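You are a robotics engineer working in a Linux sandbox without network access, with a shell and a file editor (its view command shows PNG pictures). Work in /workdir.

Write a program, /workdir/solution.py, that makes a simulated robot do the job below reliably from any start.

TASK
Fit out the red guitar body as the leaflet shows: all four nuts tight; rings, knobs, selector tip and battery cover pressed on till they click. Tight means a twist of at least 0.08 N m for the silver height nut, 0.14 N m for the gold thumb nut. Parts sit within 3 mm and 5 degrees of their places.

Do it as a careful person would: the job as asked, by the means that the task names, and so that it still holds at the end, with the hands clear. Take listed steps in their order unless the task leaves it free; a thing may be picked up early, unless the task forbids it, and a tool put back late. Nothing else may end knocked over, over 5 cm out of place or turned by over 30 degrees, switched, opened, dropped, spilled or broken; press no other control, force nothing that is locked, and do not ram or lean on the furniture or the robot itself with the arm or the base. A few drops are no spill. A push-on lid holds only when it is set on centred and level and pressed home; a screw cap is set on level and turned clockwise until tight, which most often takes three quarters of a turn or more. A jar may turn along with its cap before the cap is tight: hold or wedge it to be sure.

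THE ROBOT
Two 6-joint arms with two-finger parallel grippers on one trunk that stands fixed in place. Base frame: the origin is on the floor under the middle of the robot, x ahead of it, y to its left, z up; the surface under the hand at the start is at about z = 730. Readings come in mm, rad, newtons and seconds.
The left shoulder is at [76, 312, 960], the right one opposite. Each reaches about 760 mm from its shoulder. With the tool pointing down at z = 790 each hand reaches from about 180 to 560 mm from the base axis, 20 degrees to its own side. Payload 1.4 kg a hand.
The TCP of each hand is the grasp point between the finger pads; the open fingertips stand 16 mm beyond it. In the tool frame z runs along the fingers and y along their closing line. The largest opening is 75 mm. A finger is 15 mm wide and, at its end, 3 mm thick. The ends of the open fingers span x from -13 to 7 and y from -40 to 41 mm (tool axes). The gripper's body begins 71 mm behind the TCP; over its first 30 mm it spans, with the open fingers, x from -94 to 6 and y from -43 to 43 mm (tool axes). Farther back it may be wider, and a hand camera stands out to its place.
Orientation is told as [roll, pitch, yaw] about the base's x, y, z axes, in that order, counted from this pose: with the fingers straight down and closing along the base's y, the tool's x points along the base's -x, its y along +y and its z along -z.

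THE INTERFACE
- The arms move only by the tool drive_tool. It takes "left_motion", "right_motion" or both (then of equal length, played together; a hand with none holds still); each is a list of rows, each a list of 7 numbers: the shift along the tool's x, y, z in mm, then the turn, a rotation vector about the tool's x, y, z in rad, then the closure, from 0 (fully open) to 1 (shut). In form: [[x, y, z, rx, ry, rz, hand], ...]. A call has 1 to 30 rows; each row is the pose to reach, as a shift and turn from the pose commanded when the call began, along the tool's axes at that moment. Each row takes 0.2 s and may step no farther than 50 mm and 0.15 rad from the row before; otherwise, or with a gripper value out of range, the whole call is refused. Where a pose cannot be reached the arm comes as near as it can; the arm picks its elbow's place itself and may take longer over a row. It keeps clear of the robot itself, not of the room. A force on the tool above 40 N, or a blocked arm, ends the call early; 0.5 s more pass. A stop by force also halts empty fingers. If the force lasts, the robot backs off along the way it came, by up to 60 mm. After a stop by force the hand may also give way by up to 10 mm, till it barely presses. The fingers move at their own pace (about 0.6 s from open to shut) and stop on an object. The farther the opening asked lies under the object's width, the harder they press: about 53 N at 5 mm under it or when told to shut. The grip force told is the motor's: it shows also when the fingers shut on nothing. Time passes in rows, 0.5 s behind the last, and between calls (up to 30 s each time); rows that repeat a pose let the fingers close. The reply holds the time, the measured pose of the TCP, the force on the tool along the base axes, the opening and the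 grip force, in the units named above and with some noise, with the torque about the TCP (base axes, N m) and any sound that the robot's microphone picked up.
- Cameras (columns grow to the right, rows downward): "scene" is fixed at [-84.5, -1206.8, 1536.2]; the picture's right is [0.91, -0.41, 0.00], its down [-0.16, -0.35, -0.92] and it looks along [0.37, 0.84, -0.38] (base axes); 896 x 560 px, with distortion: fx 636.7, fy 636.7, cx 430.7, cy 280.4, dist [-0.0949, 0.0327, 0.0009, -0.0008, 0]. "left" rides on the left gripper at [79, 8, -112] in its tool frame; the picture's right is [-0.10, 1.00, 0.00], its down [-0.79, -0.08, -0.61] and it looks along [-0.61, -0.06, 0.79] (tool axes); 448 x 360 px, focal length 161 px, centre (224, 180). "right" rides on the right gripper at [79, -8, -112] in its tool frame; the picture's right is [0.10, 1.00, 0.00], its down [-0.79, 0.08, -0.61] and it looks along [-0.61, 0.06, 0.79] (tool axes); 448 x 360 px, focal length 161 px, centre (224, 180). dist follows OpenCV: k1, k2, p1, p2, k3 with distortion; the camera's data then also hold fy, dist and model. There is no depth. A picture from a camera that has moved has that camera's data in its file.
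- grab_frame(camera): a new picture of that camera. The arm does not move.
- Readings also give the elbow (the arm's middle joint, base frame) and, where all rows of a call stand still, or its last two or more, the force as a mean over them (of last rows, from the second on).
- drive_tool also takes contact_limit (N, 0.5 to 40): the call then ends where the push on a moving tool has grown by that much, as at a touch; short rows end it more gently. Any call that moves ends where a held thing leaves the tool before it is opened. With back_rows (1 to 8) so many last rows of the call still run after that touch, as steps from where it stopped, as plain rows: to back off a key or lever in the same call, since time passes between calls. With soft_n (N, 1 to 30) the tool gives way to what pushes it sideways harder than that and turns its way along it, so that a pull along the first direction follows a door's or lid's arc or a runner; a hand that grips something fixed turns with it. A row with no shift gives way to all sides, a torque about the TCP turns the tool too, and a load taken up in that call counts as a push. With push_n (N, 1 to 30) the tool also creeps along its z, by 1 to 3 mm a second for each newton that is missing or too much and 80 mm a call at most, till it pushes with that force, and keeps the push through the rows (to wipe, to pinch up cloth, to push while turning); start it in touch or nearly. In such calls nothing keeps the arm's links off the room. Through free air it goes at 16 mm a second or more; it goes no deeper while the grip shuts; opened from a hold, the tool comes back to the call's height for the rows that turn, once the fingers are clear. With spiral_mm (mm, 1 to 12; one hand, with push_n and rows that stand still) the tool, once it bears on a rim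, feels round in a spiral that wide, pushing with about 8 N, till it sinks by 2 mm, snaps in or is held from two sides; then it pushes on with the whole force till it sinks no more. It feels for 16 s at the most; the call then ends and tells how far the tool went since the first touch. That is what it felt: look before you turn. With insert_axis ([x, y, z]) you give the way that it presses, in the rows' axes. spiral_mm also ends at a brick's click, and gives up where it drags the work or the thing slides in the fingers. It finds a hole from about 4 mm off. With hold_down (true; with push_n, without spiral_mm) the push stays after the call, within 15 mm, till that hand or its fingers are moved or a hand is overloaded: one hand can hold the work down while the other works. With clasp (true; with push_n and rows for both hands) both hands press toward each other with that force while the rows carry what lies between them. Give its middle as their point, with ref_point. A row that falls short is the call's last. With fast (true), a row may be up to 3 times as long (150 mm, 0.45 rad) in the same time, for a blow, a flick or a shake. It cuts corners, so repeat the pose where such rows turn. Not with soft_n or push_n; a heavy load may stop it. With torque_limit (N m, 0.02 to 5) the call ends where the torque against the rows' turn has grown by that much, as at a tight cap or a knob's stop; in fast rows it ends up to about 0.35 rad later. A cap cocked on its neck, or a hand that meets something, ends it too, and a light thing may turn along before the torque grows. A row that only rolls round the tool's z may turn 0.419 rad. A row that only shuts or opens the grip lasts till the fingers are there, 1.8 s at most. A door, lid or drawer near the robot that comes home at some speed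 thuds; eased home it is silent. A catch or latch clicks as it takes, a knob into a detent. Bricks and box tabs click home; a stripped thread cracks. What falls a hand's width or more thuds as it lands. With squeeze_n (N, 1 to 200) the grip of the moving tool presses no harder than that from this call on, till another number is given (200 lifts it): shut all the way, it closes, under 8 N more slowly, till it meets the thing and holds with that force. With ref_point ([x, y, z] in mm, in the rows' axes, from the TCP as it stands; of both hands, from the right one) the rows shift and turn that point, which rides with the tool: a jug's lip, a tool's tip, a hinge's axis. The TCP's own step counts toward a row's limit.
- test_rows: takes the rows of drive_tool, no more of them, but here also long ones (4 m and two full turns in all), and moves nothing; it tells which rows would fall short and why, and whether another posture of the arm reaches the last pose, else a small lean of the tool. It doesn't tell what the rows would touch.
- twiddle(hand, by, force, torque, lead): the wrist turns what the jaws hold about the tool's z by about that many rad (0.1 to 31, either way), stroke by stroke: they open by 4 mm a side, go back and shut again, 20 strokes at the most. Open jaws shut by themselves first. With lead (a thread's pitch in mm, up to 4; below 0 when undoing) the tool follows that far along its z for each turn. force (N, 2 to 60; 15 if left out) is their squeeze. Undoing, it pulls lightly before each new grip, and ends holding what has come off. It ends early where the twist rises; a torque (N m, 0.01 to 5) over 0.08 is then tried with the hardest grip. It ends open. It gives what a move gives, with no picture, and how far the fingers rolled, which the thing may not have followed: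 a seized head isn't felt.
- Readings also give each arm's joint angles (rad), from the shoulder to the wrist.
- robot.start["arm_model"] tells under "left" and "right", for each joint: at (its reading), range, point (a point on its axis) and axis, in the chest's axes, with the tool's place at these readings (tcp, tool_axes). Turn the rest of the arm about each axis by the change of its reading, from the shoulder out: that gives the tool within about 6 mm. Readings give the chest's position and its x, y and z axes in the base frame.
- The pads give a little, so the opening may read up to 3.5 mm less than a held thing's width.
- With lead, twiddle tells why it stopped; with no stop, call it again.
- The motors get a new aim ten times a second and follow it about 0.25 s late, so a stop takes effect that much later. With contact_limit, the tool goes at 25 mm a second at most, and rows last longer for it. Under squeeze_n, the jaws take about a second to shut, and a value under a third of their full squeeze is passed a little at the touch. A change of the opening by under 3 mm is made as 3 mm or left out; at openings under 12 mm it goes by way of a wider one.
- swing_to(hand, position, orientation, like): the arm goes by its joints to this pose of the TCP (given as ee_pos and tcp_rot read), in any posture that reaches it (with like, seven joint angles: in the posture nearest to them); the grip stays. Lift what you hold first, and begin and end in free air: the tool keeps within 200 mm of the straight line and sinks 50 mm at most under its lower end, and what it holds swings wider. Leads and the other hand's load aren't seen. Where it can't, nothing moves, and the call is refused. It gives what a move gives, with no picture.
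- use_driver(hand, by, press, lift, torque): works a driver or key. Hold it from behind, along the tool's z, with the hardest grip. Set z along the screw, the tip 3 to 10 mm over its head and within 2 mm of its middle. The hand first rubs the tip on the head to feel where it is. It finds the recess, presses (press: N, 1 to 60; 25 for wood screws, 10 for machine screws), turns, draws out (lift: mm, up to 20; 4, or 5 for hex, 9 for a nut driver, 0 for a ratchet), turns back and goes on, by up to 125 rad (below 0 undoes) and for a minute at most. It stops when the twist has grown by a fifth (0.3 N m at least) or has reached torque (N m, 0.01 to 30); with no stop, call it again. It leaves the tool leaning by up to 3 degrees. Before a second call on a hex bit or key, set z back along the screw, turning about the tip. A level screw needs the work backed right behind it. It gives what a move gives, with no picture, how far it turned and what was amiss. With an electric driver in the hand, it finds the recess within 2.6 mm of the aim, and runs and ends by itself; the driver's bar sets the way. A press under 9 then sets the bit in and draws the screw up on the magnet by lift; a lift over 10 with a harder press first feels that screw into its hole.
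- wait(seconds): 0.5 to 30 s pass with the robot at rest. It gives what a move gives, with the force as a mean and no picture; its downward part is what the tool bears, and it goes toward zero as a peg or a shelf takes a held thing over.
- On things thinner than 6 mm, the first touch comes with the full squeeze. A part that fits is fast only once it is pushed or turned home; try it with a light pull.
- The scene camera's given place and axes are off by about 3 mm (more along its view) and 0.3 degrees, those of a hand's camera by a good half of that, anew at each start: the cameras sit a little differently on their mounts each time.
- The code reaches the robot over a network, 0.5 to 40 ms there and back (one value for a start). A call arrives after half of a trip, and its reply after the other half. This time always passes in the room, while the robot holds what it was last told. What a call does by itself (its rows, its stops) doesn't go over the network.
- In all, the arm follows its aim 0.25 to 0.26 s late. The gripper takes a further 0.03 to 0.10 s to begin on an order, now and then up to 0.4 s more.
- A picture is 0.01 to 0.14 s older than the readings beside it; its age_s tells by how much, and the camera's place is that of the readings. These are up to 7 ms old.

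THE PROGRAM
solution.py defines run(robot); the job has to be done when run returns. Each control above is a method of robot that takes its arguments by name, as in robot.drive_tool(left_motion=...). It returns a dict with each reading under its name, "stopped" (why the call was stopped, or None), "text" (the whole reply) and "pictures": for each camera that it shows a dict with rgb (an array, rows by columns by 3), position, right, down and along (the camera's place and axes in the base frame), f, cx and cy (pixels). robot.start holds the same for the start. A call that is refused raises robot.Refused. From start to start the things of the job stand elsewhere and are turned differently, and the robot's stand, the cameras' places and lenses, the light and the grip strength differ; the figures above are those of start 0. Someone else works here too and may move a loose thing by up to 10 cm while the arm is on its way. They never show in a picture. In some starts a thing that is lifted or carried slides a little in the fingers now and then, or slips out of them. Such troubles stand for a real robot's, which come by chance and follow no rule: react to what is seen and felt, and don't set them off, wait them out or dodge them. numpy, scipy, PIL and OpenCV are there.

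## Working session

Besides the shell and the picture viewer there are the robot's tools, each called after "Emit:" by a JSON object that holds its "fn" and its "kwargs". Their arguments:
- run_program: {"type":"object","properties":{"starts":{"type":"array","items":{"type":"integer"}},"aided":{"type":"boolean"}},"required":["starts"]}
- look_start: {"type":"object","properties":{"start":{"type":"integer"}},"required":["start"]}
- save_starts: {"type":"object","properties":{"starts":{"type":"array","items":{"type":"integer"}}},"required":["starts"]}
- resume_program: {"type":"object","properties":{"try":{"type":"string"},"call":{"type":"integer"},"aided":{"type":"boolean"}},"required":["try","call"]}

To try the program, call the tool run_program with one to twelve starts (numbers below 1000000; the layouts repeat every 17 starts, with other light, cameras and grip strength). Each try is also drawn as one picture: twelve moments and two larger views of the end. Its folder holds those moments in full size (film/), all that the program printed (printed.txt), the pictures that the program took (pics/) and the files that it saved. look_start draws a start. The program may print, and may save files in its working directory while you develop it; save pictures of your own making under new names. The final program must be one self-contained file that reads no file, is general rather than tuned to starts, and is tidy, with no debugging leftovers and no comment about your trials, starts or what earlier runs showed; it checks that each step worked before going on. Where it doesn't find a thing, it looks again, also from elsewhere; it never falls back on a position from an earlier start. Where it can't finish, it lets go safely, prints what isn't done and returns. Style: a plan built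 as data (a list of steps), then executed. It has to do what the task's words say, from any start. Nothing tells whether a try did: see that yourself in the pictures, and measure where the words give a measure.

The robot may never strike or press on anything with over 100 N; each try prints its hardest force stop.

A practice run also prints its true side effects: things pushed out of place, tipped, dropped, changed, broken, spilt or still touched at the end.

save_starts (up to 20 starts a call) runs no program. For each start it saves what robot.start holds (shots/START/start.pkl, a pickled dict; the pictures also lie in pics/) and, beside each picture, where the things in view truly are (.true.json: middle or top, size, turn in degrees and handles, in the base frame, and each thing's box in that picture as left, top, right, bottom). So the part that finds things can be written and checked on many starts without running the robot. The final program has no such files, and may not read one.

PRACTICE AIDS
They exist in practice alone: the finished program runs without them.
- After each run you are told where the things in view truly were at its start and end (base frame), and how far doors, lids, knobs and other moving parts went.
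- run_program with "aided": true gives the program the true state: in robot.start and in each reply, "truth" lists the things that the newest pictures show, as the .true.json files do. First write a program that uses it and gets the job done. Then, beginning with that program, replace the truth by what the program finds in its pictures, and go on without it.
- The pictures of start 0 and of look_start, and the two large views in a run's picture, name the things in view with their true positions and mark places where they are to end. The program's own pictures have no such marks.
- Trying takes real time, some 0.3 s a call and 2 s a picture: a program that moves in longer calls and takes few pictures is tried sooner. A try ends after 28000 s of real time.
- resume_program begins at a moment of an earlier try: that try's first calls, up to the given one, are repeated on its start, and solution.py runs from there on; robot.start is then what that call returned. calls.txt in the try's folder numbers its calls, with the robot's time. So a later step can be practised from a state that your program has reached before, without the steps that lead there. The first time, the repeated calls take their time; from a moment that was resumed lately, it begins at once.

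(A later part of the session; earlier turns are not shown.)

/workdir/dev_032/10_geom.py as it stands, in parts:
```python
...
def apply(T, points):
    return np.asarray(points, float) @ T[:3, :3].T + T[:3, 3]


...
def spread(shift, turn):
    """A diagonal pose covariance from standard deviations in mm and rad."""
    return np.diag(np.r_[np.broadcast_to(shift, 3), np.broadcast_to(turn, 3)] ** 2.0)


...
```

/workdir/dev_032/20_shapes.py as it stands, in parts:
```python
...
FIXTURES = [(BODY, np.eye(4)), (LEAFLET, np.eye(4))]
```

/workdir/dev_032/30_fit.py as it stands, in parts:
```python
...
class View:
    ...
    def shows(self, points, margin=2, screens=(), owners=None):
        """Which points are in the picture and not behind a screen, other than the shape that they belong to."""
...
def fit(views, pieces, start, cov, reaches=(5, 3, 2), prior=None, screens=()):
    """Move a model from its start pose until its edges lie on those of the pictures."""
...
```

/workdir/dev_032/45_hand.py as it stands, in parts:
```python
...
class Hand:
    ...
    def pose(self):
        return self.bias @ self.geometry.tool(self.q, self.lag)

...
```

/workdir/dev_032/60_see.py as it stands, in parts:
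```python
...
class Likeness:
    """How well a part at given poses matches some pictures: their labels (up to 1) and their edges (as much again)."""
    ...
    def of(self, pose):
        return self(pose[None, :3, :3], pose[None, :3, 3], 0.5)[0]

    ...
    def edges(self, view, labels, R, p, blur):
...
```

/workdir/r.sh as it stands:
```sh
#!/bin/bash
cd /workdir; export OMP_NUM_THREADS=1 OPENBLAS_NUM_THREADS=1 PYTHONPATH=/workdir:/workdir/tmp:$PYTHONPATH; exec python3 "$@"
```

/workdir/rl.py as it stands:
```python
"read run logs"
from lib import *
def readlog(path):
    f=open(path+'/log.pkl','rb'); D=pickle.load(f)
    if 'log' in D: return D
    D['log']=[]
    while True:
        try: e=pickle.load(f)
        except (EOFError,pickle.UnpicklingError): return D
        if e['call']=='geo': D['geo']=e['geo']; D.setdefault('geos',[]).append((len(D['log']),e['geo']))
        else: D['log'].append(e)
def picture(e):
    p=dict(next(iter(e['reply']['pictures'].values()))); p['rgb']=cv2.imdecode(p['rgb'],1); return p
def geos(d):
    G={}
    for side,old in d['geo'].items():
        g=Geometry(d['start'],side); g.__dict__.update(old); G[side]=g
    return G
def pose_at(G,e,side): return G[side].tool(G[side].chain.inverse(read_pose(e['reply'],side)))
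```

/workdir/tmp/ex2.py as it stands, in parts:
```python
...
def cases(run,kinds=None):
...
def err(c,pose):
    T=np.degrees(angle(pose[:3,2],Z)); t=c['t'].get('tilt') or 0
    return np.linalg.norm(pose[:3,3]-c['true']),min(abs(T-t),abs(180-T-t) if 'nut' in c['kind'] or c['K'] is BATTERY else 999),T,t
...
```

```bash
cd /workdir && cat tmp/ex2.py; echo ------; cat tmp/e5.py; echo -----; cat label5.py; echo ----; sed -n 1,200p net.py; ls runs | tail -40
```

```text
"ex2.py RUN : gather the examine cases of a run -> data/ex2_RUN.pkl ; cases() yields them"
from rl import *
import collections,os
NAMES = {'black guitar pickup': 'black pickup', 'silver guitar pickup': 'silver pickup', 'silver guitar bridge': 'bridge', 'gold tailpiece': 'tailpiece', 'silver control plate': 'control plate', 'pickup selector': 'selector', 'blue preamp battery': 'battery', 'cream pickup ring': 'ring', 'silver height nut': 'height nut', 'gold thumb nut': 'thumb nut', 'black control knob': 'knob', 'orange selector tip': 'selector tip', 'black battery cover': 'battery cover'}
KN={k.name:k for k in KINDS}
def gather(run):
    out=[];P={}
    for path in sorted(glob.glob(f'/workdir/runs/{run}_start*')):
        d=readlog(path); name=path.split('/')[-1]; b=d['geo']['left']['body']
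        B=frame([1.35,.9,0])@inv(frame([467+50*round((b[0,3]-467)/50),42+50*round((b[1,3]-42)/50),778],rot(-np.pi/2*Z)))
        pics={};width={}
        for e in d['log']:
            for s in ('left','right'):
                if 'reply' in e and s+'_width' in e['reply']: width[s]=e['reply'][s+'_width']
            if e['call']=='grab_frame': pics[e['n']]=(e,width[e['args']['camera']])
            if e.get('tag')=='examine':
                ts=[(apply(B,t['centre']),t) for t in pics[e['views'][-1][0]][0]['reply'].get('truth') or [] if NAMES.get(t['name'])==e['kind']]
                p,t=min(ts,key=lambda a:np.linalg.norm(a[0]-e['spot'])) if ts else (None,None)
                for n,_,_ in e['views']: P[name,n]=(next(iter(pics[n][0]['reply']['pictures'].values())),pics[n][1])
                out.append(dict(run=name,kind=e['kind'],spot=e['spot'],pose=e['pose'],shown=e['shown'],views=e['views'],parts=e['parts'],true=p,t=t))
    pickle.dump((out,P),open(f'/workdir/data/ex2_{run}.pkl','wb')); print(run,len(out))
def cases(run,kinds=None):
    out,P=pickle.load(open(f'/workdir/data/ex2_{run}.pkl','rb')); cache={}
    for c in out:
        if kinds and c['kind'] not in kinds: continue
        vs=[]
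        for n,pose,tool in c['views']:
            key=(c['run'],n)
            if key not in cache:
                if len(cache)>12: cache.pop(next(iter(cache)))
                p=dict(P[key][0]); p['rgb']=cv2.imdecode(p['rgb'],1)
                v=View(p,pose,[(s,tool@l) for s,l in hand_pieces(P[key][1])]); v.tool=tool; v.n=n; cache[key]=v
            vs.append(cache[key])
        c=dict(c); c['vs']=vs; c['K']=KN[c['kind']]; c['others']=[Part(KN[n],p,fitted=True) for n,p in c['parts']]
        yield c
def err(c,pose):
    T=np.degrees(angle(pose[:3,2],Z)); t=c['t'].get('tilt') or 0
    return np.linalg.norm(pose[:3,3]-c['true']),min(abs(T-t),abs(180-T-t) if 'nut' in c['kind'] or c['K'] is BATTERY else 999),T,t
def bad(c,e): return e[0]>3.3 or e[1]*c['K'].radius/57>3
if __name__=='__main__':
    for run in sys.argv[1:]:
        gather(run); n=collections.Counter(); nb=collections.Counter()
        for c in cases(run):
            if c['true'] is None: print(c['run'],c['kind'],'no truth',c['shown']); continue
            e=err(c,c['pose']); n[c['kind']]+=1
            if bad(c,e) or not c['shown']: nb[c['kind']]+=1; print(c['run'][4:],[v.n for v in c['vs']],c['kind'],c['true'].round(0),'T',e[3],'err %.1f T%.0f'%(e[0],e[2]),'' if c['shown'] else 'not shown')
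        print({k:(n[k],nb[k]) for k in n})
------
"e5.py WEIGHTS RUN : locate anew, all kinds"
import sys; sys.path.insert(0,'/workdir/tmp')
from ex2 import *
import lib
exec(open(sys.argv[1]).read(),lib.__dict__)
seen=collections.Counter(); R=collections.defaultdict(list)
for c in cases(sys.argv[2],[k.replace('_',' ') for k in sys.argv[3:]]):
    if c['true'] is None or np.linalg.norm(c['true']-c['spot'])>25: continue
    if c['run']=='030_start129': c['true']=np.r_[c['pose'][:2,3],c['true'][2]]
    key=(c['run'],c['kind'],tuple((c['true']/6).round()),len(c['vs'])>1); seen[key]+=1
    if seen[key]>1: continue
    kind=c['K']; pose=locate(kind,c['vs'],Ground(c['others']),c['spot']); b=err(c,pose)
    like=np.array([Likeness(kind,[v],pose[:3,3]).of(pose) for v in c['vs']]); edges=np.array([fit([v], kind.shape, pose, spread(0.5, 0.01), (2,)).score for v in c['vs']])
    shown=((like > max(0.15, 0.3 * like.max())) | (edges > 0.5)).all() and (like + 2 * np.maximum(edges - 0.6, 0)).max() > 0.15
    R[kind.name].append((bad(c,b),not shown,min(b[0],4),like.min()))
    if bad(c,b) or not shown: print(c['run'][9:],[v.n for v in c['vs']],c['kind'],'T',b[3],'err %.1f T%.0f'%(b[0],b[2]),like.round(2),edges.round(2),'' if shown else 'not shown')
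for k,r in R.items(): r=np.array(r); print(k,len(r),int(r[:,0].sum()),int(r[:,1].sum()),r[:,2:].mean(0))
-----
"per-pixel labels for every picture of logged aided runs: label4.py RUN... -> data/set_RUN.pkl"
from label3 import *
SHIFT=frame([1.35,.9,0]); POSES=pickle.load(open('/workdir/data/poses.pkl','rb'))
for k in POSES:
    if k[0]==7 and 'knob' in k[1] and k[6]>80: POSES[k]=POSES[k]@frame(R=rot(np.pi*X))
def true_pose(t,L):
    "pose in the est. frame, and whether the lean's direction is known"
    T=SHIFT@pose_of(t,L); k=canon(POSES,key(L,t))
    if (t['tilt'] or 0)<4 or t['tilt']>176: return T,True
    if POSES.get(k) is not None: return frame(T[:3,3],POSES[k][:3,:3]),True
    return T,False
HOLES=np.zeros((300,400),np.uint8)
for sh in POCKETS.values(): cv2.fillPoly(HOLES,[(sh.edges[:,:2]+[200,150]).round().astype(np.int32)],1)
def render(v,parts,unsure):
    cls=np.zeros(v.size[::-1],np.uint8); up=cls.copy(); depth=np.full(cls.shape,np.inf)
    for kind,T in parts:
        c=cast(v,kind.shape,T)
        if c is None: continue
        box,d,p=c
        for sh,S in [*v.screens[:2],(BODY,np.eye(4)),(SLAB,np.eye(4))]:
            _,e,hit=cast(v,sh,S,box)
            if sh is BODY: e=np.where(HOLES[np.clip(hit[...,1]+150,0,299).astype(int),np.clip(hit[...,0]+200,0,399).astype(int)]>0,np.inf,e)
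            d=np.where(e<d-(0 if sh in FINGERS.values() else 1.5),np.inf,d)
        m=d<depth[box]; depth[box][m]=d[m]; cls[box][m]=ORDER.index(kind)+1
        cls[box][m&(cast(v,*v.screens[2],box)[1]<d)]=255
        z=abs(p[...,2])/kind.top if kind.two_sided else (p[...,2]-kind.bottom)/(kind.top-kind.bottom)
        up[box][m]=(np.clip(z,0,1)*255)[m]
    for kind,T in unsure:
        uv,d=v.project(T[:3,3]); r=np.linalg.norm(kind.corners,axis=1).max()*v.f/d*(1+.5*np.linalg.norm(uv-v.centre)/v.f)
        if d>15 and r<300 and abs(uv).max()<2000: cls[(cv2.circle(np.zeros_like(cls),tuple(uv.astype(int).tolist()),int(r+2),1,-1)>0)&(cls==0)]=255
    return cls,up
def label(run,every=1):
    L=int(run.split('start')[1])%17; d=readlog(run); G=geos(d); out=[]; kept=[]; last={}; width={}; low=0; pose={}; snaps=d.get('geos',[])
    pics=[e for e in d['log'] if e['call']=='grab_frame']; examined={n for e in d['log'] if e.get('tag')=='examine' for n,_,_ in e['views']}
    for e in pics[::-1]:
        for name in NAMES:
            ts=[t for t in things(e) if t['name']==name]
            last[name]=(ts+[t for t in last.get(name,[]) if all(np.linalg.norm(np.subtract(t['centre'],u['centre']))>8 for u in ts)])[:COUNT[NAMES[name]]]
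    for at,e in enumerate(d['log']):
        while snaps and (snaps[0][0]<at or at==0):
            if at: snaps=snaps[1:]
            if snaps:
                for side in G: G[side].__dict__.update(snaps[0][1][side])
            if not at: break
        for side in G:
            if 'reply' in e and side+'_width' in e['reply']: width[side]=e['reply'][side+'_width']; pose[side]=read_pose(e['reply'],side)
        if e['call']!='grab_frame' or e['args']['camera'] not in G: continue
        side=e['args']['camera']; g=G[side]
        if len(g.errors)==17: g.errors=np.r_[g.errors,0,0,0]; g.cov=np.pad(g.cov,(0,3))
        pass; pic=picture(e); parts=[]; unsure=[]
        q=g.chain.inverse(pose[side]); T=g.tool(q)
        for name,kind in NAMES.items():
            ts=[t for t in things(e) if t['name']==name]
            last[name]=(ts+[t for t in last[name] if all(np.linalg.norm(np.subtract(t['centre'],u['centre']))>8 for u in ts)])[:COUNT[kind]]
            for i,t in enumerate(last[name]):
                P,known=true_pose(t,L)
                (parts if known and i<len(ts) else unsure).append((kind,P))
        if any(np.linalg.norm(twist_to(T,K)*[1,1,1,80,80,80])<14 for K in kept[-40:]): continue
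        if e['n'] not in examined and RANDOM.random()>.12: continue
        v=View(pic,T@g.mount,[(sh,T@l) for sh,l in hand_pieces(width.get(side,75))]); v.tool=T; own=list(v.screens)
        model=[(s,np.eye(4)) for s in POCKETS.values()]+BOARD_MARKS+[(k.shape,P) for k,P in parts if P[2,3]<-15 and P[2,2]>.998]
        v.screens+=[(k.shape,P) for k,P in parts+unsure if P[2,3]>=-15]
        r=fit([v],model,np.eye(4),g.doubt(q,0)+spread(1,.002),(5,3,2)); v.screens=own
        if r.score<.42: low+=1; continue
        v.move(inv(r.pose)); kept.append(T)
        for i,(kind,P) in enumerate(parts):
            if np.linalg.norm(P[:3,3]-v.eye)<220:
                f=fit([v],kind.shape,P,spread(.5,[.02,.02,.01]),(3,2),screens=[(BODY,np.eye(4))]+[(k.shape,Q) for k,Q in parts if Q is not P and np.linalg.norm(Q[:3,3]-P[:3,3])<60])
                if f.score>.5: parts[i]=(kind,f.pose)
        cls,up=render(v,parts,unsure)
        uv=[v.project(P[:3,3])[0] for kind,P in parts if v.shows(P[None,:3,3],-3)[0]]
        c=cls[::2,::2]; p=np.dstack([1-v.labels[...,-2],v.labels[...,:-2]]); wrong=cv2.erode(((c<255)&(p.argmax(2)!=c)).astype(np.uint8),np.ones((2,2))).sum()
        out.append(dict(weight=float(1+min(wrong/25,4)),png=cv2.imencode('.jpg',pic['rgb'],[cv2.IMWRITE_JPEG_QUALITY,98,cv2.IMWRITE_JPEG_SAMPLING_FACTOR,cv2.IMWRITE_JPEG_SAMPLING_FACTOR_444])[1],lab=cv2.imencode('.png',np.dstack([cls,up,up*0]))[1],spots=np.array(uv).reshape(-1,2),parts=[(k.name,P) for k,P in parts],camera=v.pose,tool=v.tool,width=width.get(side,75),f=pic['f'],cx=pic['cx'],cy=pic['cy'],n=e['n']))
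    pickle.dump(out[::every],open('data/set_'+run.split('/')[-1]+'.pkl','wb')); print(run[5:],len(out),'low',low,'w %.1f'%np.mean([o['weight'] for o in out]),end='; ',flush=True)
if __name__=='__main__':
    for run in sys.argv[1:]: label(run,int(os.environ.get('EVERY',1)))
----
"a small U-shaped net in numpy, and its training: net.py OUT steps [init] [holdout]"
import os; os.environ['OMP_NUM_THREADS']=os.environ['OPENBLAS_NUM_THREADS']='1'
import numpy as np, cv2, pickle, glob, sys, time, gc
from scipy.linalg.blas import sgemm
cv2.setNumThreads(1)
WIDTHS=(20,32,40,40); NC=14; f4=np.float32
def shapes():
    a,b,c,d=WIDTHS
    return [(9,12,a),(9,a,a), (1,4*a,b),(9,b,b),(9,b,b), (1,4*b,c),(9,c,c),(9,c,c), (1,4*c,d),(9,d,d), (1,d,c),(1,c,b),(9,b,b),(1,b,a),(9,a,a),(1,a,NC+1)]
def init(rng):
    P=[]
    for i,(k,m,n) in enumerate(shapes()):
        g=.35 if (k==9 and i>0) or i in(10,11,13,15) else 1
        P+=[(rng.standard_normal((k,m,n))*g*(2/(k*m))**.5).astype(f4),np.zeros(n,f4)]
    P[-1][0]=3; return P
def s2d(x):
    N,H,W,C=x.shape; return x.reshape(N,H//2,2,W//2,2,C).transpose(0,1,3,2,4,5).reshape(N,H//2,W//2,4*C)
def d2s(x):
    N,H,W,C=x.shape; return x.reshape(N,H,W,2,2,C//4).transpose(0,1,3,2,4,5).reshape(N,2*H,2*W,C//4)
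def pad(x):
    N,H,W,C=x.shape; o=np.zeros((N,H+2,W+2,C),f4); o[:,1:-1,1:-1]=x; return o
class Tape:
    def __init__(s,P): s.P,s.G,s.i=P,[None]*len(P),0
    def conv(s,x,relu=True):
        i=s.i; s.i+=2; W,b=s.P[i:i+2]; N,H,Wd,C=x.shape; n=W.shape[2]
        if len(W)==1:
            xf=x.reshape(-1,C); y=(xf@W[0]).reshape(N,H,Wd,n); y+=b
        else:
            xf=pad(x).reshape(-1,C); o=np.zeros((len(xf),n),f4); m=Wd+3; M=len(xf)-2*m; offs=[r*(Wd+2)+c for r in range(3) for c in range(3)]
            for k,off in enumerate(offs): sgemm(1.,W[k].T,xf[off:off+M].T,1.,o[m:m+M].T,overwrite_c=1)
            y=o.reshape(N,H+2,Wd+2,n)[:,1:-1,1:-1]+b
        if relu: np.maximum(y,0,out=y)
        def back(g):
            if relu: g=g*(y>0)
            gf=g.reshape(-1,n); s.G[i+1]=np.ones(len(gf),f4)@gf
            if len(W)==1: s.G[i]=(xf.T@gf)[None]; return (gf@W[0].T).reshape(x.shape)
            gp=pad(g).reshape(-1,n)[m:m+M]; s.G[i]=np.stack([xf[off:off+M].T@gp for off in offs])
            if i==0: return None
            dx=np.zeros_like(xf)
            for k,off in enumerate(offs): sgemm(1.,W[k].T,gp.T,1.,dx[off:off+M].T,trans_a=1,overwrite_c=1)
            return dx.reshape(N,H+2,Wd+2,C)[:,1:-1,1:-1]
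        return y,back
    def run(s,x):
        backs=[]; skips=[]; sg={}
        def res(x):
            y,b=s.conv(x); backs.append(lambda g:g+b(g)); return x+y
        for level,n in enumerate((1,2,2,1)):
            x,b=s.conv(s2d(x)); backs.append((lambda g,b=b,level=level:d2s(b(g))+sg[level-1]) if level else b)
            for _ in range(n): x=res(x)
            skips.append(x)
        for level,n in ((2,0),(1,1),(0,1)):
            y,b=s.conv(x,False); N,H,W,C=y.shape
            x=(skips[level].reshape(N,H,2,W,2,C)+y[:,:,None,:,None]).reshape(N,2*H,2*W,C)
            def up(g,b=b,level=level,sh=(N,H,2,W,2,C)):
                sg[level]=g; g=g.reshape(sh); return b(g[:,:,0,:,0]+g[:,:,0,:,1]+g[:,:,1,:,0]+g[:,:,1,:,1])
            backs.append(up)
            for _ in range(n): x=res(x)
        y,b=s.conv(x,False); backs.append(b); s.backs=backs; return y
    def backward(s,g):
        for b in s.backs[::-1]: g=b(g)
        s.backs=None; return s.G
def prep(rgb): return np.sqrt(rgb.astype(f4)/255)*4-2.4
def predict(P,rgb):
    T=Tape(P); y=T.run(prep(cv2.copyMakeBorder(rgb,0,-rgb.shape[0]%16,0,0,cv2.BORDER_REPLICATE))[None])[0,:rgb.shape[0]//2]; T.backs=None
    e=np.exp(y[...,:NC]-y[...,:NC].max(-1,keepdims=True)); return e/e.sum(-1,keepdims=True),y[...,NC]
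def load(files):
    D=[]
    for f in files:
        for s in pickle.load(open(f,'rb')): D.append(dict(png=cv2.imencode('.jpg',cv2.imdecode(s['png'],1),[cv2.IMWRITE_JPEG_QUALITY,97,cv2.IMWRITE_JPEG_SAMPLING_FACTOR,cv2.IMWRITE_JPEG_SAMPLING_FACTOR_444])[1],lab=s['lab'],spots=s['spots'],hard=[],w=s.get('weight',1.)))
    return D
S=80
def crops(rng,s,n):
    im=cv2.imdecode(s['png'],1); lab=cv2.imdecode(s['lab'],1); out=[]
    for _ in range(n):
        u=rng.random()
        c=s['hard'][rng.integers(len(s['hard']))]+rng.normal(0,8,2) if u<.2 and len(s['hard']) else s['spots'][rng.integers(len(s['spots']))]+rng.normal(0,14,2) if u<.8 and len(s['spots']) else rng.random(2)*[448,360]
        a=rng.uniform(0,2*np.pi) if rng.random()<.5 else rng.normal(0,.3); k=np.exp(rng.uniform(-.35,.3)); A=k*np.array([[np.cos(a),-np.sin(a)],[np.sin(a),np.cos(a)]])@(np.eye(2)+rng.normal(0,.05,(2,2)))*[rng.choice([-1,1]),1]
        t=c-A@np.array([(S-1)/2]*2)
        x=cv2.warpAffine(im,np.c_[A,t],(S,S),flags=cv2.INTER_CUBIC|cv2.WARP_INVERSE_MAP,borderMode=cv2.BORDER_REPLICATE).astype(f4)/255
        y=cv2.warpAffine(lab,np.c_[2*A,t+A@[.5,.5]],(S//2,S//2),flags=cv2.INTER_NEAREST|cv2.WARP_INVERSE_MAP,borderValue=(255,0,0))
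        if rng.random()<.4: x=cv2.GaussianBlur(x,(0,0),rng.uniform(.4,1.1))
        elif rng.random()<.3: x=x+rng.uniform(0,1)*(x-cv2.GaussianBlur(x,(0,0),1))
        g=x.mean(-1,keepdims=True); x=np.clip(g+(x-g)*f4(np.exp(rng.normal(0,.12))),0,1)**f4(np.exp(rng.normal(0,.12)))*np.exp(rng.normal(0,.17)+rng.normal(0,.05,3)).astype(f4)
        x=x+rng.standard_normal(x.shape,f4)*f4(rng.uniform(0,.015))
        out.append((prep(np.clip(x,0,1)*255),y))
    return out
def score(P,D,mine=False):
    I=np.zeros(NC); U=np.zeros(NC)
    for s in D:
        p,h=predict(P,cv2.imdecode(s['png'],1)); lab=cv2.imdecode(s['lab'],1)[::2,::2,0]; c=p.argmax(-1); ok=lab<255
        gc.collect(0)
        I+=np.bincount(lab[ok&(c==lab)],minlength=NC); U+=np.bincount(lab[ok],minlength=NC)+np.bincount(c[ok&(c!=lab)],minlength=NC)
        if mine: s['hard']=np.argwhere(cv2.erode((ok&(c!=lab)).astype(np.uint8),np.ones((2,2))))[:,::-1]*2.
    return (I/np.maximum(U,1)).round(2)
if __name__=='__main__':
    out,steps=sys.argv[1],int(sys.argv[2]); rng=np.random.default_rng(); files=sorted(glob.glob('data/set_*'))
    P=pickle.load(open(sys.argv[3],'rb')) if len(sys.argv)>3 and sys.argv[3]!='-' else init(rng); held=sys.argv[4].split(',') if len(sys.argv)>4 else []
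    V=load([f for f in files if any(h in f for h in held)]); D=load([f for f in files if not any(h in f for h in held)]); w=np.array([s['w'] for s in D]); w/=w.sum()
    M=[0*p for p in P]; Q=[0*p for p in P]; t0=time.time(); run=0; pool=[]; peak=float(os.environ.get('LR',2.5e-3))
    for it in range(1,steps+1):
        if len(pool)<200:
            for i in rng.choice(len(D),40,p=w): pool+=crops(rng,D[i],6)
            pool=[pool[i] for i in rng.permutation(len(pool))]
        B,pool=pool[:16],pool[16:]; x=np.stack([b[0] for b in B]); lab=np.stack([b[1] for b in B]); c=lab[...,0]; ok=c<255; fg=ok&(c>0)
        T=Tape(P); y=T.run(x); z=y[...,:NC]; e=np.exp(z-z.max(-1,keepdims=True)); p=e/(e@np.ones(NC,f4))[...,None]
        hot=np.eye(256,NC,dtype=f4)[c]; wt=(ok+fg*.5).astype(f4)/c.size; g=np.empty_like(y); g[...,:NC]=(p-hot)*wt[...,None]
        d=y[...,NC]-lab[...,1]/f4(255); g[...,NC]=np.clip(d*8,-1,1)*fg*(1/c.size)
        run=.995*run+.005*float((-np.log((p*hot).sum(-1)+1e-6)*wt).sum()); G=T.backward(g)
        n=sum(float((a*a).sum()) for a in G)**.5; k=f4(min(1,.5/n)); lr=peak*min(it/500,1)*(.01+.99*.5*(1+np.cos(np.pi*it/steps)))
        for a,m,q,gr in zip(P,M,Q,G):
            gr=gr*k; m*=.9; m+=.1*gr; q*=.99; q+=.01*gr*gr; a*=f4(1-lr*.02); a-=f4(lr*(1-.99**it)**.5/(1-.9**it))*m/(np.sqrt(q)+1e-8)
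        if it%50==0: gc.collect()
        if it%5000==0 or it in(100,1000,steps):
            if it>=5000: score(P,[D[i] for i in rng.permutation(len(D))[:600]],True)
            print(it,'%.0fs loss %.4f up %.3f'%(time.time()-t0,run,np.abs(d[fg]).mean()),score(P,V[::2]) if V else '',flush=True); pickle.dump(P,open(out,'wb'))
029_start128
029_start129
029_start130
029_start131
030_start119
030_start120
030_start121
030_start122
030_start124
030_start125
030_start126
030_start127
030_start128
030_start129
030_start130
030_start131
031_start137
031_start138
031_start139
031_start140
031_start143
031_start144
031_start145
031_start146
031_start149
031_start150
031_start151
031_start152
032_start153
032_start156
032_start157
032_start158
032_start159
032_start160
032_start161
032_start162
032_start164
032_start165
032_start166
032_start174
```

```bash
cd /workdir && time ./r.sh tmp/ex2.py 032 2>&1 | cut -c1-170 | head -70; cat pack.py; df -h /workdir | tail -1
```

```text
032 877
start156 [1195] control plate [282. 164. -24.] T 39 err 6.8 T25 
start156 [1195, 1198] control plate [282. 164. -24.] T 39 err 6.6 T17 not shown
start156 [1198] control plate [282. 164. -24.] T 39 err 19.2 T0 not shown
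start156 [1201] control plate [282. 164. -24.] T 39 err 5.9 T13 
start156 [1201, 1204] control plate [282. 164. -24.] T 39 err 5.7 T20 not shown
start156 [1204] control plate [282. 164. -24.] T 39 err 20.0 T0 
start156 [1300] control plate [-231. -125.  -21.] T 68 err 599.9 T90 not shown
start156 [1303] control plate [-231. -125.  -21.] T 68 err 590.8 T91 not shown
start156 [1306] control plate [-231. -125.  -21.] T 68 err 270.4 T98 not shown
start156 [1312] control plate [-231. -125.  -21.] T 68 err 587.7 T90 not shown
start156 [1320] control plate [-231. -125.  -21.] T 68 err 614.9 T90 not shown
start156 [1377] control plate [-231. -125.  -21.] T 68 err 588.9 T88 not shown
start156 [1380] control plate [-231. -125.  -21.] T 68 err 590.8 T93 not shown
start156 [1383] control plate [-231. -125.  -21.] T 68 err 594.2 T90 not shown
start156 [1386] control plate [-231. -125.  -21.] T 68 err 588.7 T83 not shown
start156 [1508] control plate [-231. -125.  -21.] T 68 err 548.5 T90 not shown
start156 [1511] control plate [-231. -125.  -21.] T 68 err 589.9 T90 not shown
start156 [1576] control plate [-231. -125.  -21.] T 68 err 305.2 T84 not shown
start156 [1580] control plate [-231. -125.  -21.] T 68 err 295.1 T0 not shown
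start156 [1756] control plate [-231. -125.  -21.] T 68 err 592.4 T97 not shown
start156 [1759] control plate [-231. -125.  -21.] T 68 err 589.7 T89 not shown
start156 [1772] control plate [-231. -125.  -21.] T 68 err 595.1 T90 not shown
start156 [1775] control plate [-231. -125.  -21.] T 68 err 593.8 T89 not shown
start156 [1834] control plate [-231. -125.  -21.] T 68 err 588.1 T97 not shown
start156 [1837] control plate [-231. -125.  -21.] T 68 err 593.8 T90 not shown
start156 [1845] control plate [-231. -125.  -21.] T 68 err 592.4 T90 not shown
start156 [1848] control plate [-231. -125.  -21.] T 68 err 609.0 T100 not shown
start156 [1907] control plate [-231. -125.  -21.] T 68 err 279.8 T90 not shown
start156 [1918] control plate [-231. -125.  -21.] T 68 err 593.6 T93 not shown
start156 [1921] control plate [-231. -125.  -21.] T 68 err 590.8 T90 not shown
start156 [1924] control plate [-231. -125.  -21.] T 68 err 592.4 T90 not shown
start156 [1927] control plate [-231. -125.  -21.] T 68 err 279.1 T101 not shown
start156 [1931] control plate [-231. -125.  -21.] T 68 err 251.8 T84 not shown
start156 [1938] control plate [-231. -125.  -21.] T 68 err 604.2 T90 not shown
start156 [1996] control plate [-231. -125.  -21.] T 68 err 594.9 T88 not shown
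start156 [1999] control plate [-231. -125.  -21.] T 68 err 592.0 T90 not shown
start156 [2007] control plate [-231. -125.  -21.] T 68 err 595.5 T90 not shown
start156 [2010] control plate [-231. -125.  -21.] T 68 err 596.5 T90 not shown
start156 [2068] control plate [-231. -125.  -21.] T 68 err 602.1 T90 not shown
start156 [2071] control plate [-231. -125.  -21.] T 68 err 594.5 T95 not shown
start156 [2074] control plate [-231. -125.  -21.] T 68 err 592.4 T88 not shown
start156 [2077] control plate [-231. -125.  -21.] T 68 err 592.7 T90 not shown
start156 [2134] control plate [-231. -125.  -21.] T 68 err 593.5 T89 not shown
start156 [2137] control plate [-231. -125.  -21.] T 68 err 591.1 T91 not shown
start156 [2140] control plate [-231. -125.  -21.] T 68 err 593.4 T90 not shown
start156 [2148] control plate [-231. -125.  -21.] T 68 err 596.2 T90 not shown
start156 [2206] control plate [-231. -125.  -21.] T 68 err 596.1 T90 not shown
start156 [2209] control plate [-231. -125.  -21.] T 68 err 602.1 T98 not shown
start156 [2217] control plate [-231. -125.  -21.] T 68 err 594.4 T90 not shown
start156 [2220] control plate [-231. -125.  -21.] T 68 err 602.1 T90 not shown
start156 [2278] control plate [-231. -125.  -21.] T 68 err 602.1 T90 not shown
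start156 [2281] control plate [-231. -125.  -21.] T 68 err 592.4 T89 not shown
start156 [2284] control plate [-231. -125.  -21.] T 68 err 591.6 T90 not shown
start156 [2292] control plate [-231. -125.  -21.] T 68 err 606.4 T90 not shown
start156 [2350] control plate [-231. -125.  -21.] T 68 err 592.4 T86 not shown
start156 [2353] control plate [-231. -125.  -21.] T 68 err 592.1 T90 not shown
start156 [2356] control plate [-231. -125.  -21.] T 68 err 607.1 T100 not shown
start156 [2359] control plate [-231. -125.  -21.] T 68 err 591.2 T83 not shown
start156 [2418] control plate [-231. -125.  -21.] T 68 err 592.1 T90 not shown
start156 [2421] control plate [-231. -125.  -21.] T 68 err 608.2 T100 not shown
start156 [2424] control plate [-231. -125.  -21.] T 68 err 591.9 T88 not shown
start156 [2427] control plate [-231. -125.  -21.] T 68 err 591.9 T90 not shown
032_start156 battery cover no truth True
start157 [616] bridge [-68. 158. -43.] T 0 err 29.9 T90 not shown
start157 [620] bridge [-68. 158. -43.] T 0 err 31.7 T90 not shown
start157 [627] bridge [-68. 158. -43.] T 0 err 63.7 T180 not shown
start157 [631] bridge [-68. 158. -43.] T 0 err 30.1 T90 not shown
start157 [703] bridge [-68. 158. -43.] T 0 err 55.6 T87 not shown
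start157 [706] bridge [-68. 158. -43.] T 0 err 53.8 T106 not shown
"pack.py NET.pkl -> dev/95_weights.py"
import pickle,sys,numpy as np,zlib,base64,textwrap
P=pickle.load(open(sys.argv[1],'rb')); out=b''
for W,b in zip(P[::2],P[1::2]):
    scale=(np.abs(W).max((0,1))/63+1e-6).astype('<f2')
    out+=scale.tobytes()+b.astype('<f2').tobytes()+np.clip((W/scale.astype(np.float32)).round(),-127,127).astype(np.int8).tobytes()
t=base64.b85encode(zlib.compress(out,9)).decode()
open('/workdir/dev/95_weights.py','w').write('\n\n# For each layer of the net: scales and biases (float16), then weights (int8); packed.\nNET_WEIGHTS = """\n'+'\n'.join(t[i:i+120] for i in range(0,len(t),120))+'\n"""\n')
print(len(t))
/dev/vda        252G   14G   68G  17% /
real	0m7.034s
user	0m5.864s
sys	0m0.837s
```

```bash
cd /workdir && ./r.sh tmp/ex2.py 032 2>&1 | grep -v "start156 .*-231" | grep -v "bridge \[-68" | cut -c1-200 | head -50; cat > tmp/fb.py <<'E'
"fallback examines: likeness/edges vs error"
from ex2 import *
for run in ('030','031','032'):
    prev=None
    for c in cases(run):
        fb = prev is not None and not prev['shown'] and len(prev['views'])>1 and len(c['views'])==1 and c['views'][0][0]==prev['views'][-1][0]
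        if fb and c['true'] is not None:
            kind=c['K']; pose=c['pose']; vs=c['vs']; e=err(c,pose); ep=err(c,prev['pose'])
            like=np.array([Likeness(kind,[v],pose[:3,3]).of(pose) for v in vs]); edges=np.array([fit([v], kind.shape, pose, spread(0.5, 0.01), (2,)).score for v in vs])
            pp=prev['pose']; l2=np.array([Likeness(kind,[v],pp[:3,3]).of(pp) for v in prev['vs']]); e2=np.array([fit([v], kind.shape, pp, spread(0.5, 0.01), (2,)).score for v in prev['vs']])
            vis=[round(float(v.shows(apply(pp,kind.skin),2,FIXTURES).mean()),2) for v in prev['vs']]
            print(c['run'],c['kind'],'err %.1f'%e[0],like.round(2).tolist(),edges.round(2).tolist(),c['shown'],'| multi err %.1f'%ep[0],l2.round(2).tolist(),e2.round(2).tolist(),vis)
        prev=c
E
./r.sh tmp/fb.py | cut -c1-220 | head -70
```

```text
032 877
start156 [1195] control plate [282. 164. -24.] T 39 err 6.8 T25 
start156 [1195, 1198] control plate [282. 164. -24.] T 39 err 6.6 T17 not shown
start156 [1198] control plate [282. 164. -24.] T 39 err 19.2 T0 not shown
start156 [1201] control plate [282. 164. -24.] T 39 err 5.9 T13 
start156 [1201, 1204] control plate [282. 164. -24.] T 39 err 5.7 T20 not shown
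start156 [1204] control plate [282. 164. -24.] T 39 err 20.0 T0 
032_start156 battery cover no truth True
start157 [1717, 1720] silver pickup [-321. -113.  -23.] T 0 err 84.8 T0 not shown
start157 [1720] silver pickup [-321. -113.  -23.] T 0 err 56.9 T90 not shown
start157 [1723] silver pickup [-321. -113.  -23.] T 0 err 32.0 T82 not shown
032_start157 battery cover no truth True
032_start157 battery cover no truth True
032_start157 battery cover no truth True
032_start157 battery cover no truth True
032_start157 battery cover no truth True
032_start157 battery cover no truth True
032_start157 battery cover no truth True
032_start157 battery cover no truth True
032_start157 battery cover no truth True
032_start157 battery cover no truth True
032_start157 battery cover no truth True
032_start157 battery cover no truth True
032_start157 battery cover no truth True
032_start157 battery cover no truth True
032_start157 battery cover no truth True
032_start157 battery cover no truth True
032_start157 battery cover no truth True
032_start157 battery cover no truth True
start157 [2670] knob [244. 171. -38.] T 89 err 1.8 T180 
start157 [2670, 2673] knob [244. 171. -38.] T 89 err 1.1 T90 not shown
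start157 [2673] knob [244. 171. -38.] T 89 err 15.5 T90 not shown
032_start158 battery cover no truth True
032_start158 battery cover no truth True
032_start158 battery cover no truth True
start159 [340, 343] height nut [-204. -107.  -32.] T 0 err 1.4 T0 not shown
start159 [343] height nut [-204. -107.  -32.] T 0 err 1.0 T0 not shown
start159 [1037] silver pickup [-444. -152.  -29.] T 24 err 4.3 T23 
start159 [1146] ring [-399.  155.  -35.] T 10 err 3.5 T10 
start159 [1360, 1364] control plate [-231.  -20.  -20.] T 0 err 83.5 T0 not shown
start159 [1364] control plate [-231.  -20.  -20.] T 0 err 86.5 T90 not shown
032_start159 battery cover no truth True
032_start159 battery cover no truth True
start160 [1330, 1334] control plate [431. -83. -24.] T 13 err 2.1 T17 
032_start160 battery cover no truth True
032_start160 battery cover no truth True
032_start160 battery cover no truth True
032_start160 battery cover no truth True
032_start160 battery cover no truth True
start160 [1536, 1539] knob [250. 156. -38.] T 88 err 1.0 T90 not shown
030_start126 silver pickup err 27.6 [0.59] [0.48] True | multi err 0.6 [0.26, 0.09, 0.45] [0.67, 0.48, 0.66] [1.0, 1.0, 1.0]
030_start126 knob err 2.7 [-0.02] [0.42] True | multi err 2.3 [-0.23, -0.07] [0.56, 0.48] [1.0, 1.0]
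030_start126 knob err 1.3 [0.2] [0.58] True | multi err 0.7 [-0.39, -0.07] [0.48, 0.54] [1.0, 1.0]
030_start127 thumb nut err 0.6 [0.44] [0.6] True | multi err 4.0 [0.06, 0.09] [0.55, 0.35] [1.0, 1.0]
031_start139 control plate err 18.6 [-0.02] [0.32] False | multi err 18.0 [0.06, 0.0] [0.34, 0.33] [1.0, 1.0]
031_start143 knob err 1.4 [-0.03] [0.49] False | multi err 1.4 [0.35, 0.03] [0.59, 0.5] [1.0, 1.0]
031_start143 knob err 0.9 [-0.14] [0.49] False | multi err 1.3 [0.19, -0.15] [0.58, 0.46] [1.0, 1.0]
031_start143 knob err 1.6 [0.1] [0.41] False | multi err 1.0 [0.25, 0.05] [0.55, 0.43] [1.0, 1.0]
031_start143 knob err 22.6 [-0.04] [0.54] False | multi err 0.9 [0.32, -0.06] [0.55, 0.46] [1.0, 1.0]
031_start143 knob err 2.2 [-0.0] [0.47] False | multi err 1.7 [0.14, -0.04] [0.53, 0.48] [1.0, 1.0]
031_start143 knob err 1.1 [0.14] [0.43] False | multi err 1.1 [0.28, 0.13] [0.53, 0.42] [1.0, 1.0]
031_start143 knob err 2.9 [0.05] [0.47] False | multi err 4.2 [0.45, 0.04] [0.56, 0.47] [1.0, 1.0]
031_start143 knob err 1.2 [-0.01] [0.46] False | multi err 1.1 [0.47, -0.02] [0.54, 0.45] [1.0, 1.0]
031_start143 knob err 1.0 [0.06] [0.46] False | multi err 0.7 [0.11, 0.01] [0.51, 0.49] [1.0, 1.0]
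031_start143 knob err 22.2 [0.04] [0.51] False | multi err 1.1 [0.28, 0.01] [0.54, 0.41] [1.0, 1.0]
031_start144 thumb nut err 19.2 [0.69] [0.59] True | multi err 19.0 [-0.02, 0.65] [0.35, 0.6] [1.0, 1.0]
031_start144 thumb nut err 12.1 [0.83] [0.78] True | multi err 14.1 [0.74, 0.09] [0.68, 0.27] [1.0, 1.0]
031_start144 thumb nut err 23.9 [0.81] [0.47] True | multi err 17.6 [-0.36, 0.73] [0.17, 0.47] [1.0, 1.0]
031_start144 thumb nut err 18.6 [0.88] [0.66] True | multi err 14.7 [0.8, 0.1] [0.57, 0.29] [1.0, 1.0]
031_start144 thumb nut err 12.1 [0.94] [0.81] True | multi err 18.2 [0.84, -0.42] [0.63, 0.19] [1.0, 1.0]
031_start144 thumb nut err 24.7 [0.85] [0.5] True | multi err 18.6 [-0.41, 0.78] [0.19, 0.61] [1.0, 1.0]
031_start144 thumb nut err 19.2 [0.91] [0.63] True | multi err 14.9 [0.59, 0.04] [0.57, 0.2] [1.0, 1.0]
031_start144 thumb nut err 12.2 [0.69] [0.81] True | multi err 14.2 [0.75, -0.03] [0.63, 0.35] [1.0, 1.0]
031_start144 thumb nut err 18.3 [0.76] [0.46] True | multi err 15.9 [-0.43, 0.7] [0.28, 0.4] [0.99, 1.0]
031_start144 thumb nut err 16.3 [0.91] [0.66] True | multi err 14.5 [0.76, -0.19] [0.63, 0.21] [1.0, 1.0]
031_start144 thumb nut err 17.0 [0.76] [0.61] True | multi err 16.6 [-0.31, 0.74, 0.65] [0.22, 0.43, 0.49] [1.0, 1.0, 1.0]
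031_start150 height nut err 0.4 [-0.12] [0.44] False | multi err 0.7 [1.2, -0.16] [0.75, 0.44] [1.0, 1.0]
031_start150 battery err 50.1 [-0.11] [0.45] False | multi err 71.7 [1.07, -1.25] [0.81, 0.06] [1.0, 1.0]
031_start151 thumb nut err 1.5 [0.99] [0.85] True | multi err 5.1 [-0.99, 0.57] [0.07, 0.59] [1.0, 1.0]
032_start156 control plate err 19.2 [-0.12] [0.24] False | multi err 6.6 [0.5, 0.04] [0.44, 0.42] [1.0, 1.0]
032_start156 control plate err 20.0 [0.16] [0.3] True | multi err 5.7 [0.36, 0.09] [0.35, 0.31] [1.0, 1.0]
032_start157 silver pickup err 56.9 [-0.53] [0.18] False | multi err 84.8 [0.97, -1.07] [0.65, 0.16] [1.0, 1.0]
032_start157 knob err 15.5 [-0.13] [0.24] False | multi err 1.1 [0.07, -0.27] [0.43, 0.47] [1.0, 1.0]
032_start159 height nut err 1.0 [0.1] [0.44] False | multi err 1.4 [1.13, 0.09] [0.69, 0.44] [1.0, 1.0]
032_start159 control plate err 86.5 [-0.55] [0.1] False | multi err 83.5 [1.07, -1.61] [0.58, 0.05] [1.0, 1.0]
032_start160 knob err 22.4 [-0.09] [0.47] False | multi err 1.0 [0.18, -0.19] [0.56, 0.39] [1.0, 1.0]
032_start160 knob err 0.7 [-0.13] [0.4] False | multi err 0.9 [0.35, -0.14] [0.52, 0.41] [1.0, 1.0]
032_start160 knob err 18.9 [-0.15] [0.49] False | multi err 0.7 [0.7, -0.17] [0.5, 0.41] [1.0, 1.0]
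032_start160 knob err 0.8 [0.02] [0.46] False | multi err 1.0 [0.22, 0.02] [0.51, 0.44] [1.0, 1.0]
032_start160 knob err 4.2 [0.05] [0.48] False | multi err 0.6 [0.31, 0.09] [0.58, 0.42] [1.0, 1.0]
032_start160 knob err 1.5 [0.02] [0.39] False | multi err 0.9 [0.74, -0.07] [0.54, 0.37] [1.0, 1.0]
032_start160 knob err 0.7 [-0.07] [0.38] False | multi err 0.8 [0.19, -0.08] [0.52, 0.39] [1.0, 1.0]
032_start166 selector tip err 21.4 [0.03] [0.16] False | multi err 1.4 [0.63, -0.08] [0.76, 0.32] [1.0, 0.5]
032_start166 selector tip err 30.5 [0.06] [0.27] False | multi err 1.8 [0.65, -0.09] [0.86, 0.5] [1.0, 0.75]
032_start166 selector tip err 27.3 [0.1] [0.31] False | multi err 1.0 [0.61, -0.18] [0.67, 0.48] [1.0, 0.76]
032_start166 selector tip err 8.2 [0.17] [0.39] True | multi err 1.2 [0.71, 0.1] [0.77, 0.44] [1.0, 0.68]
```

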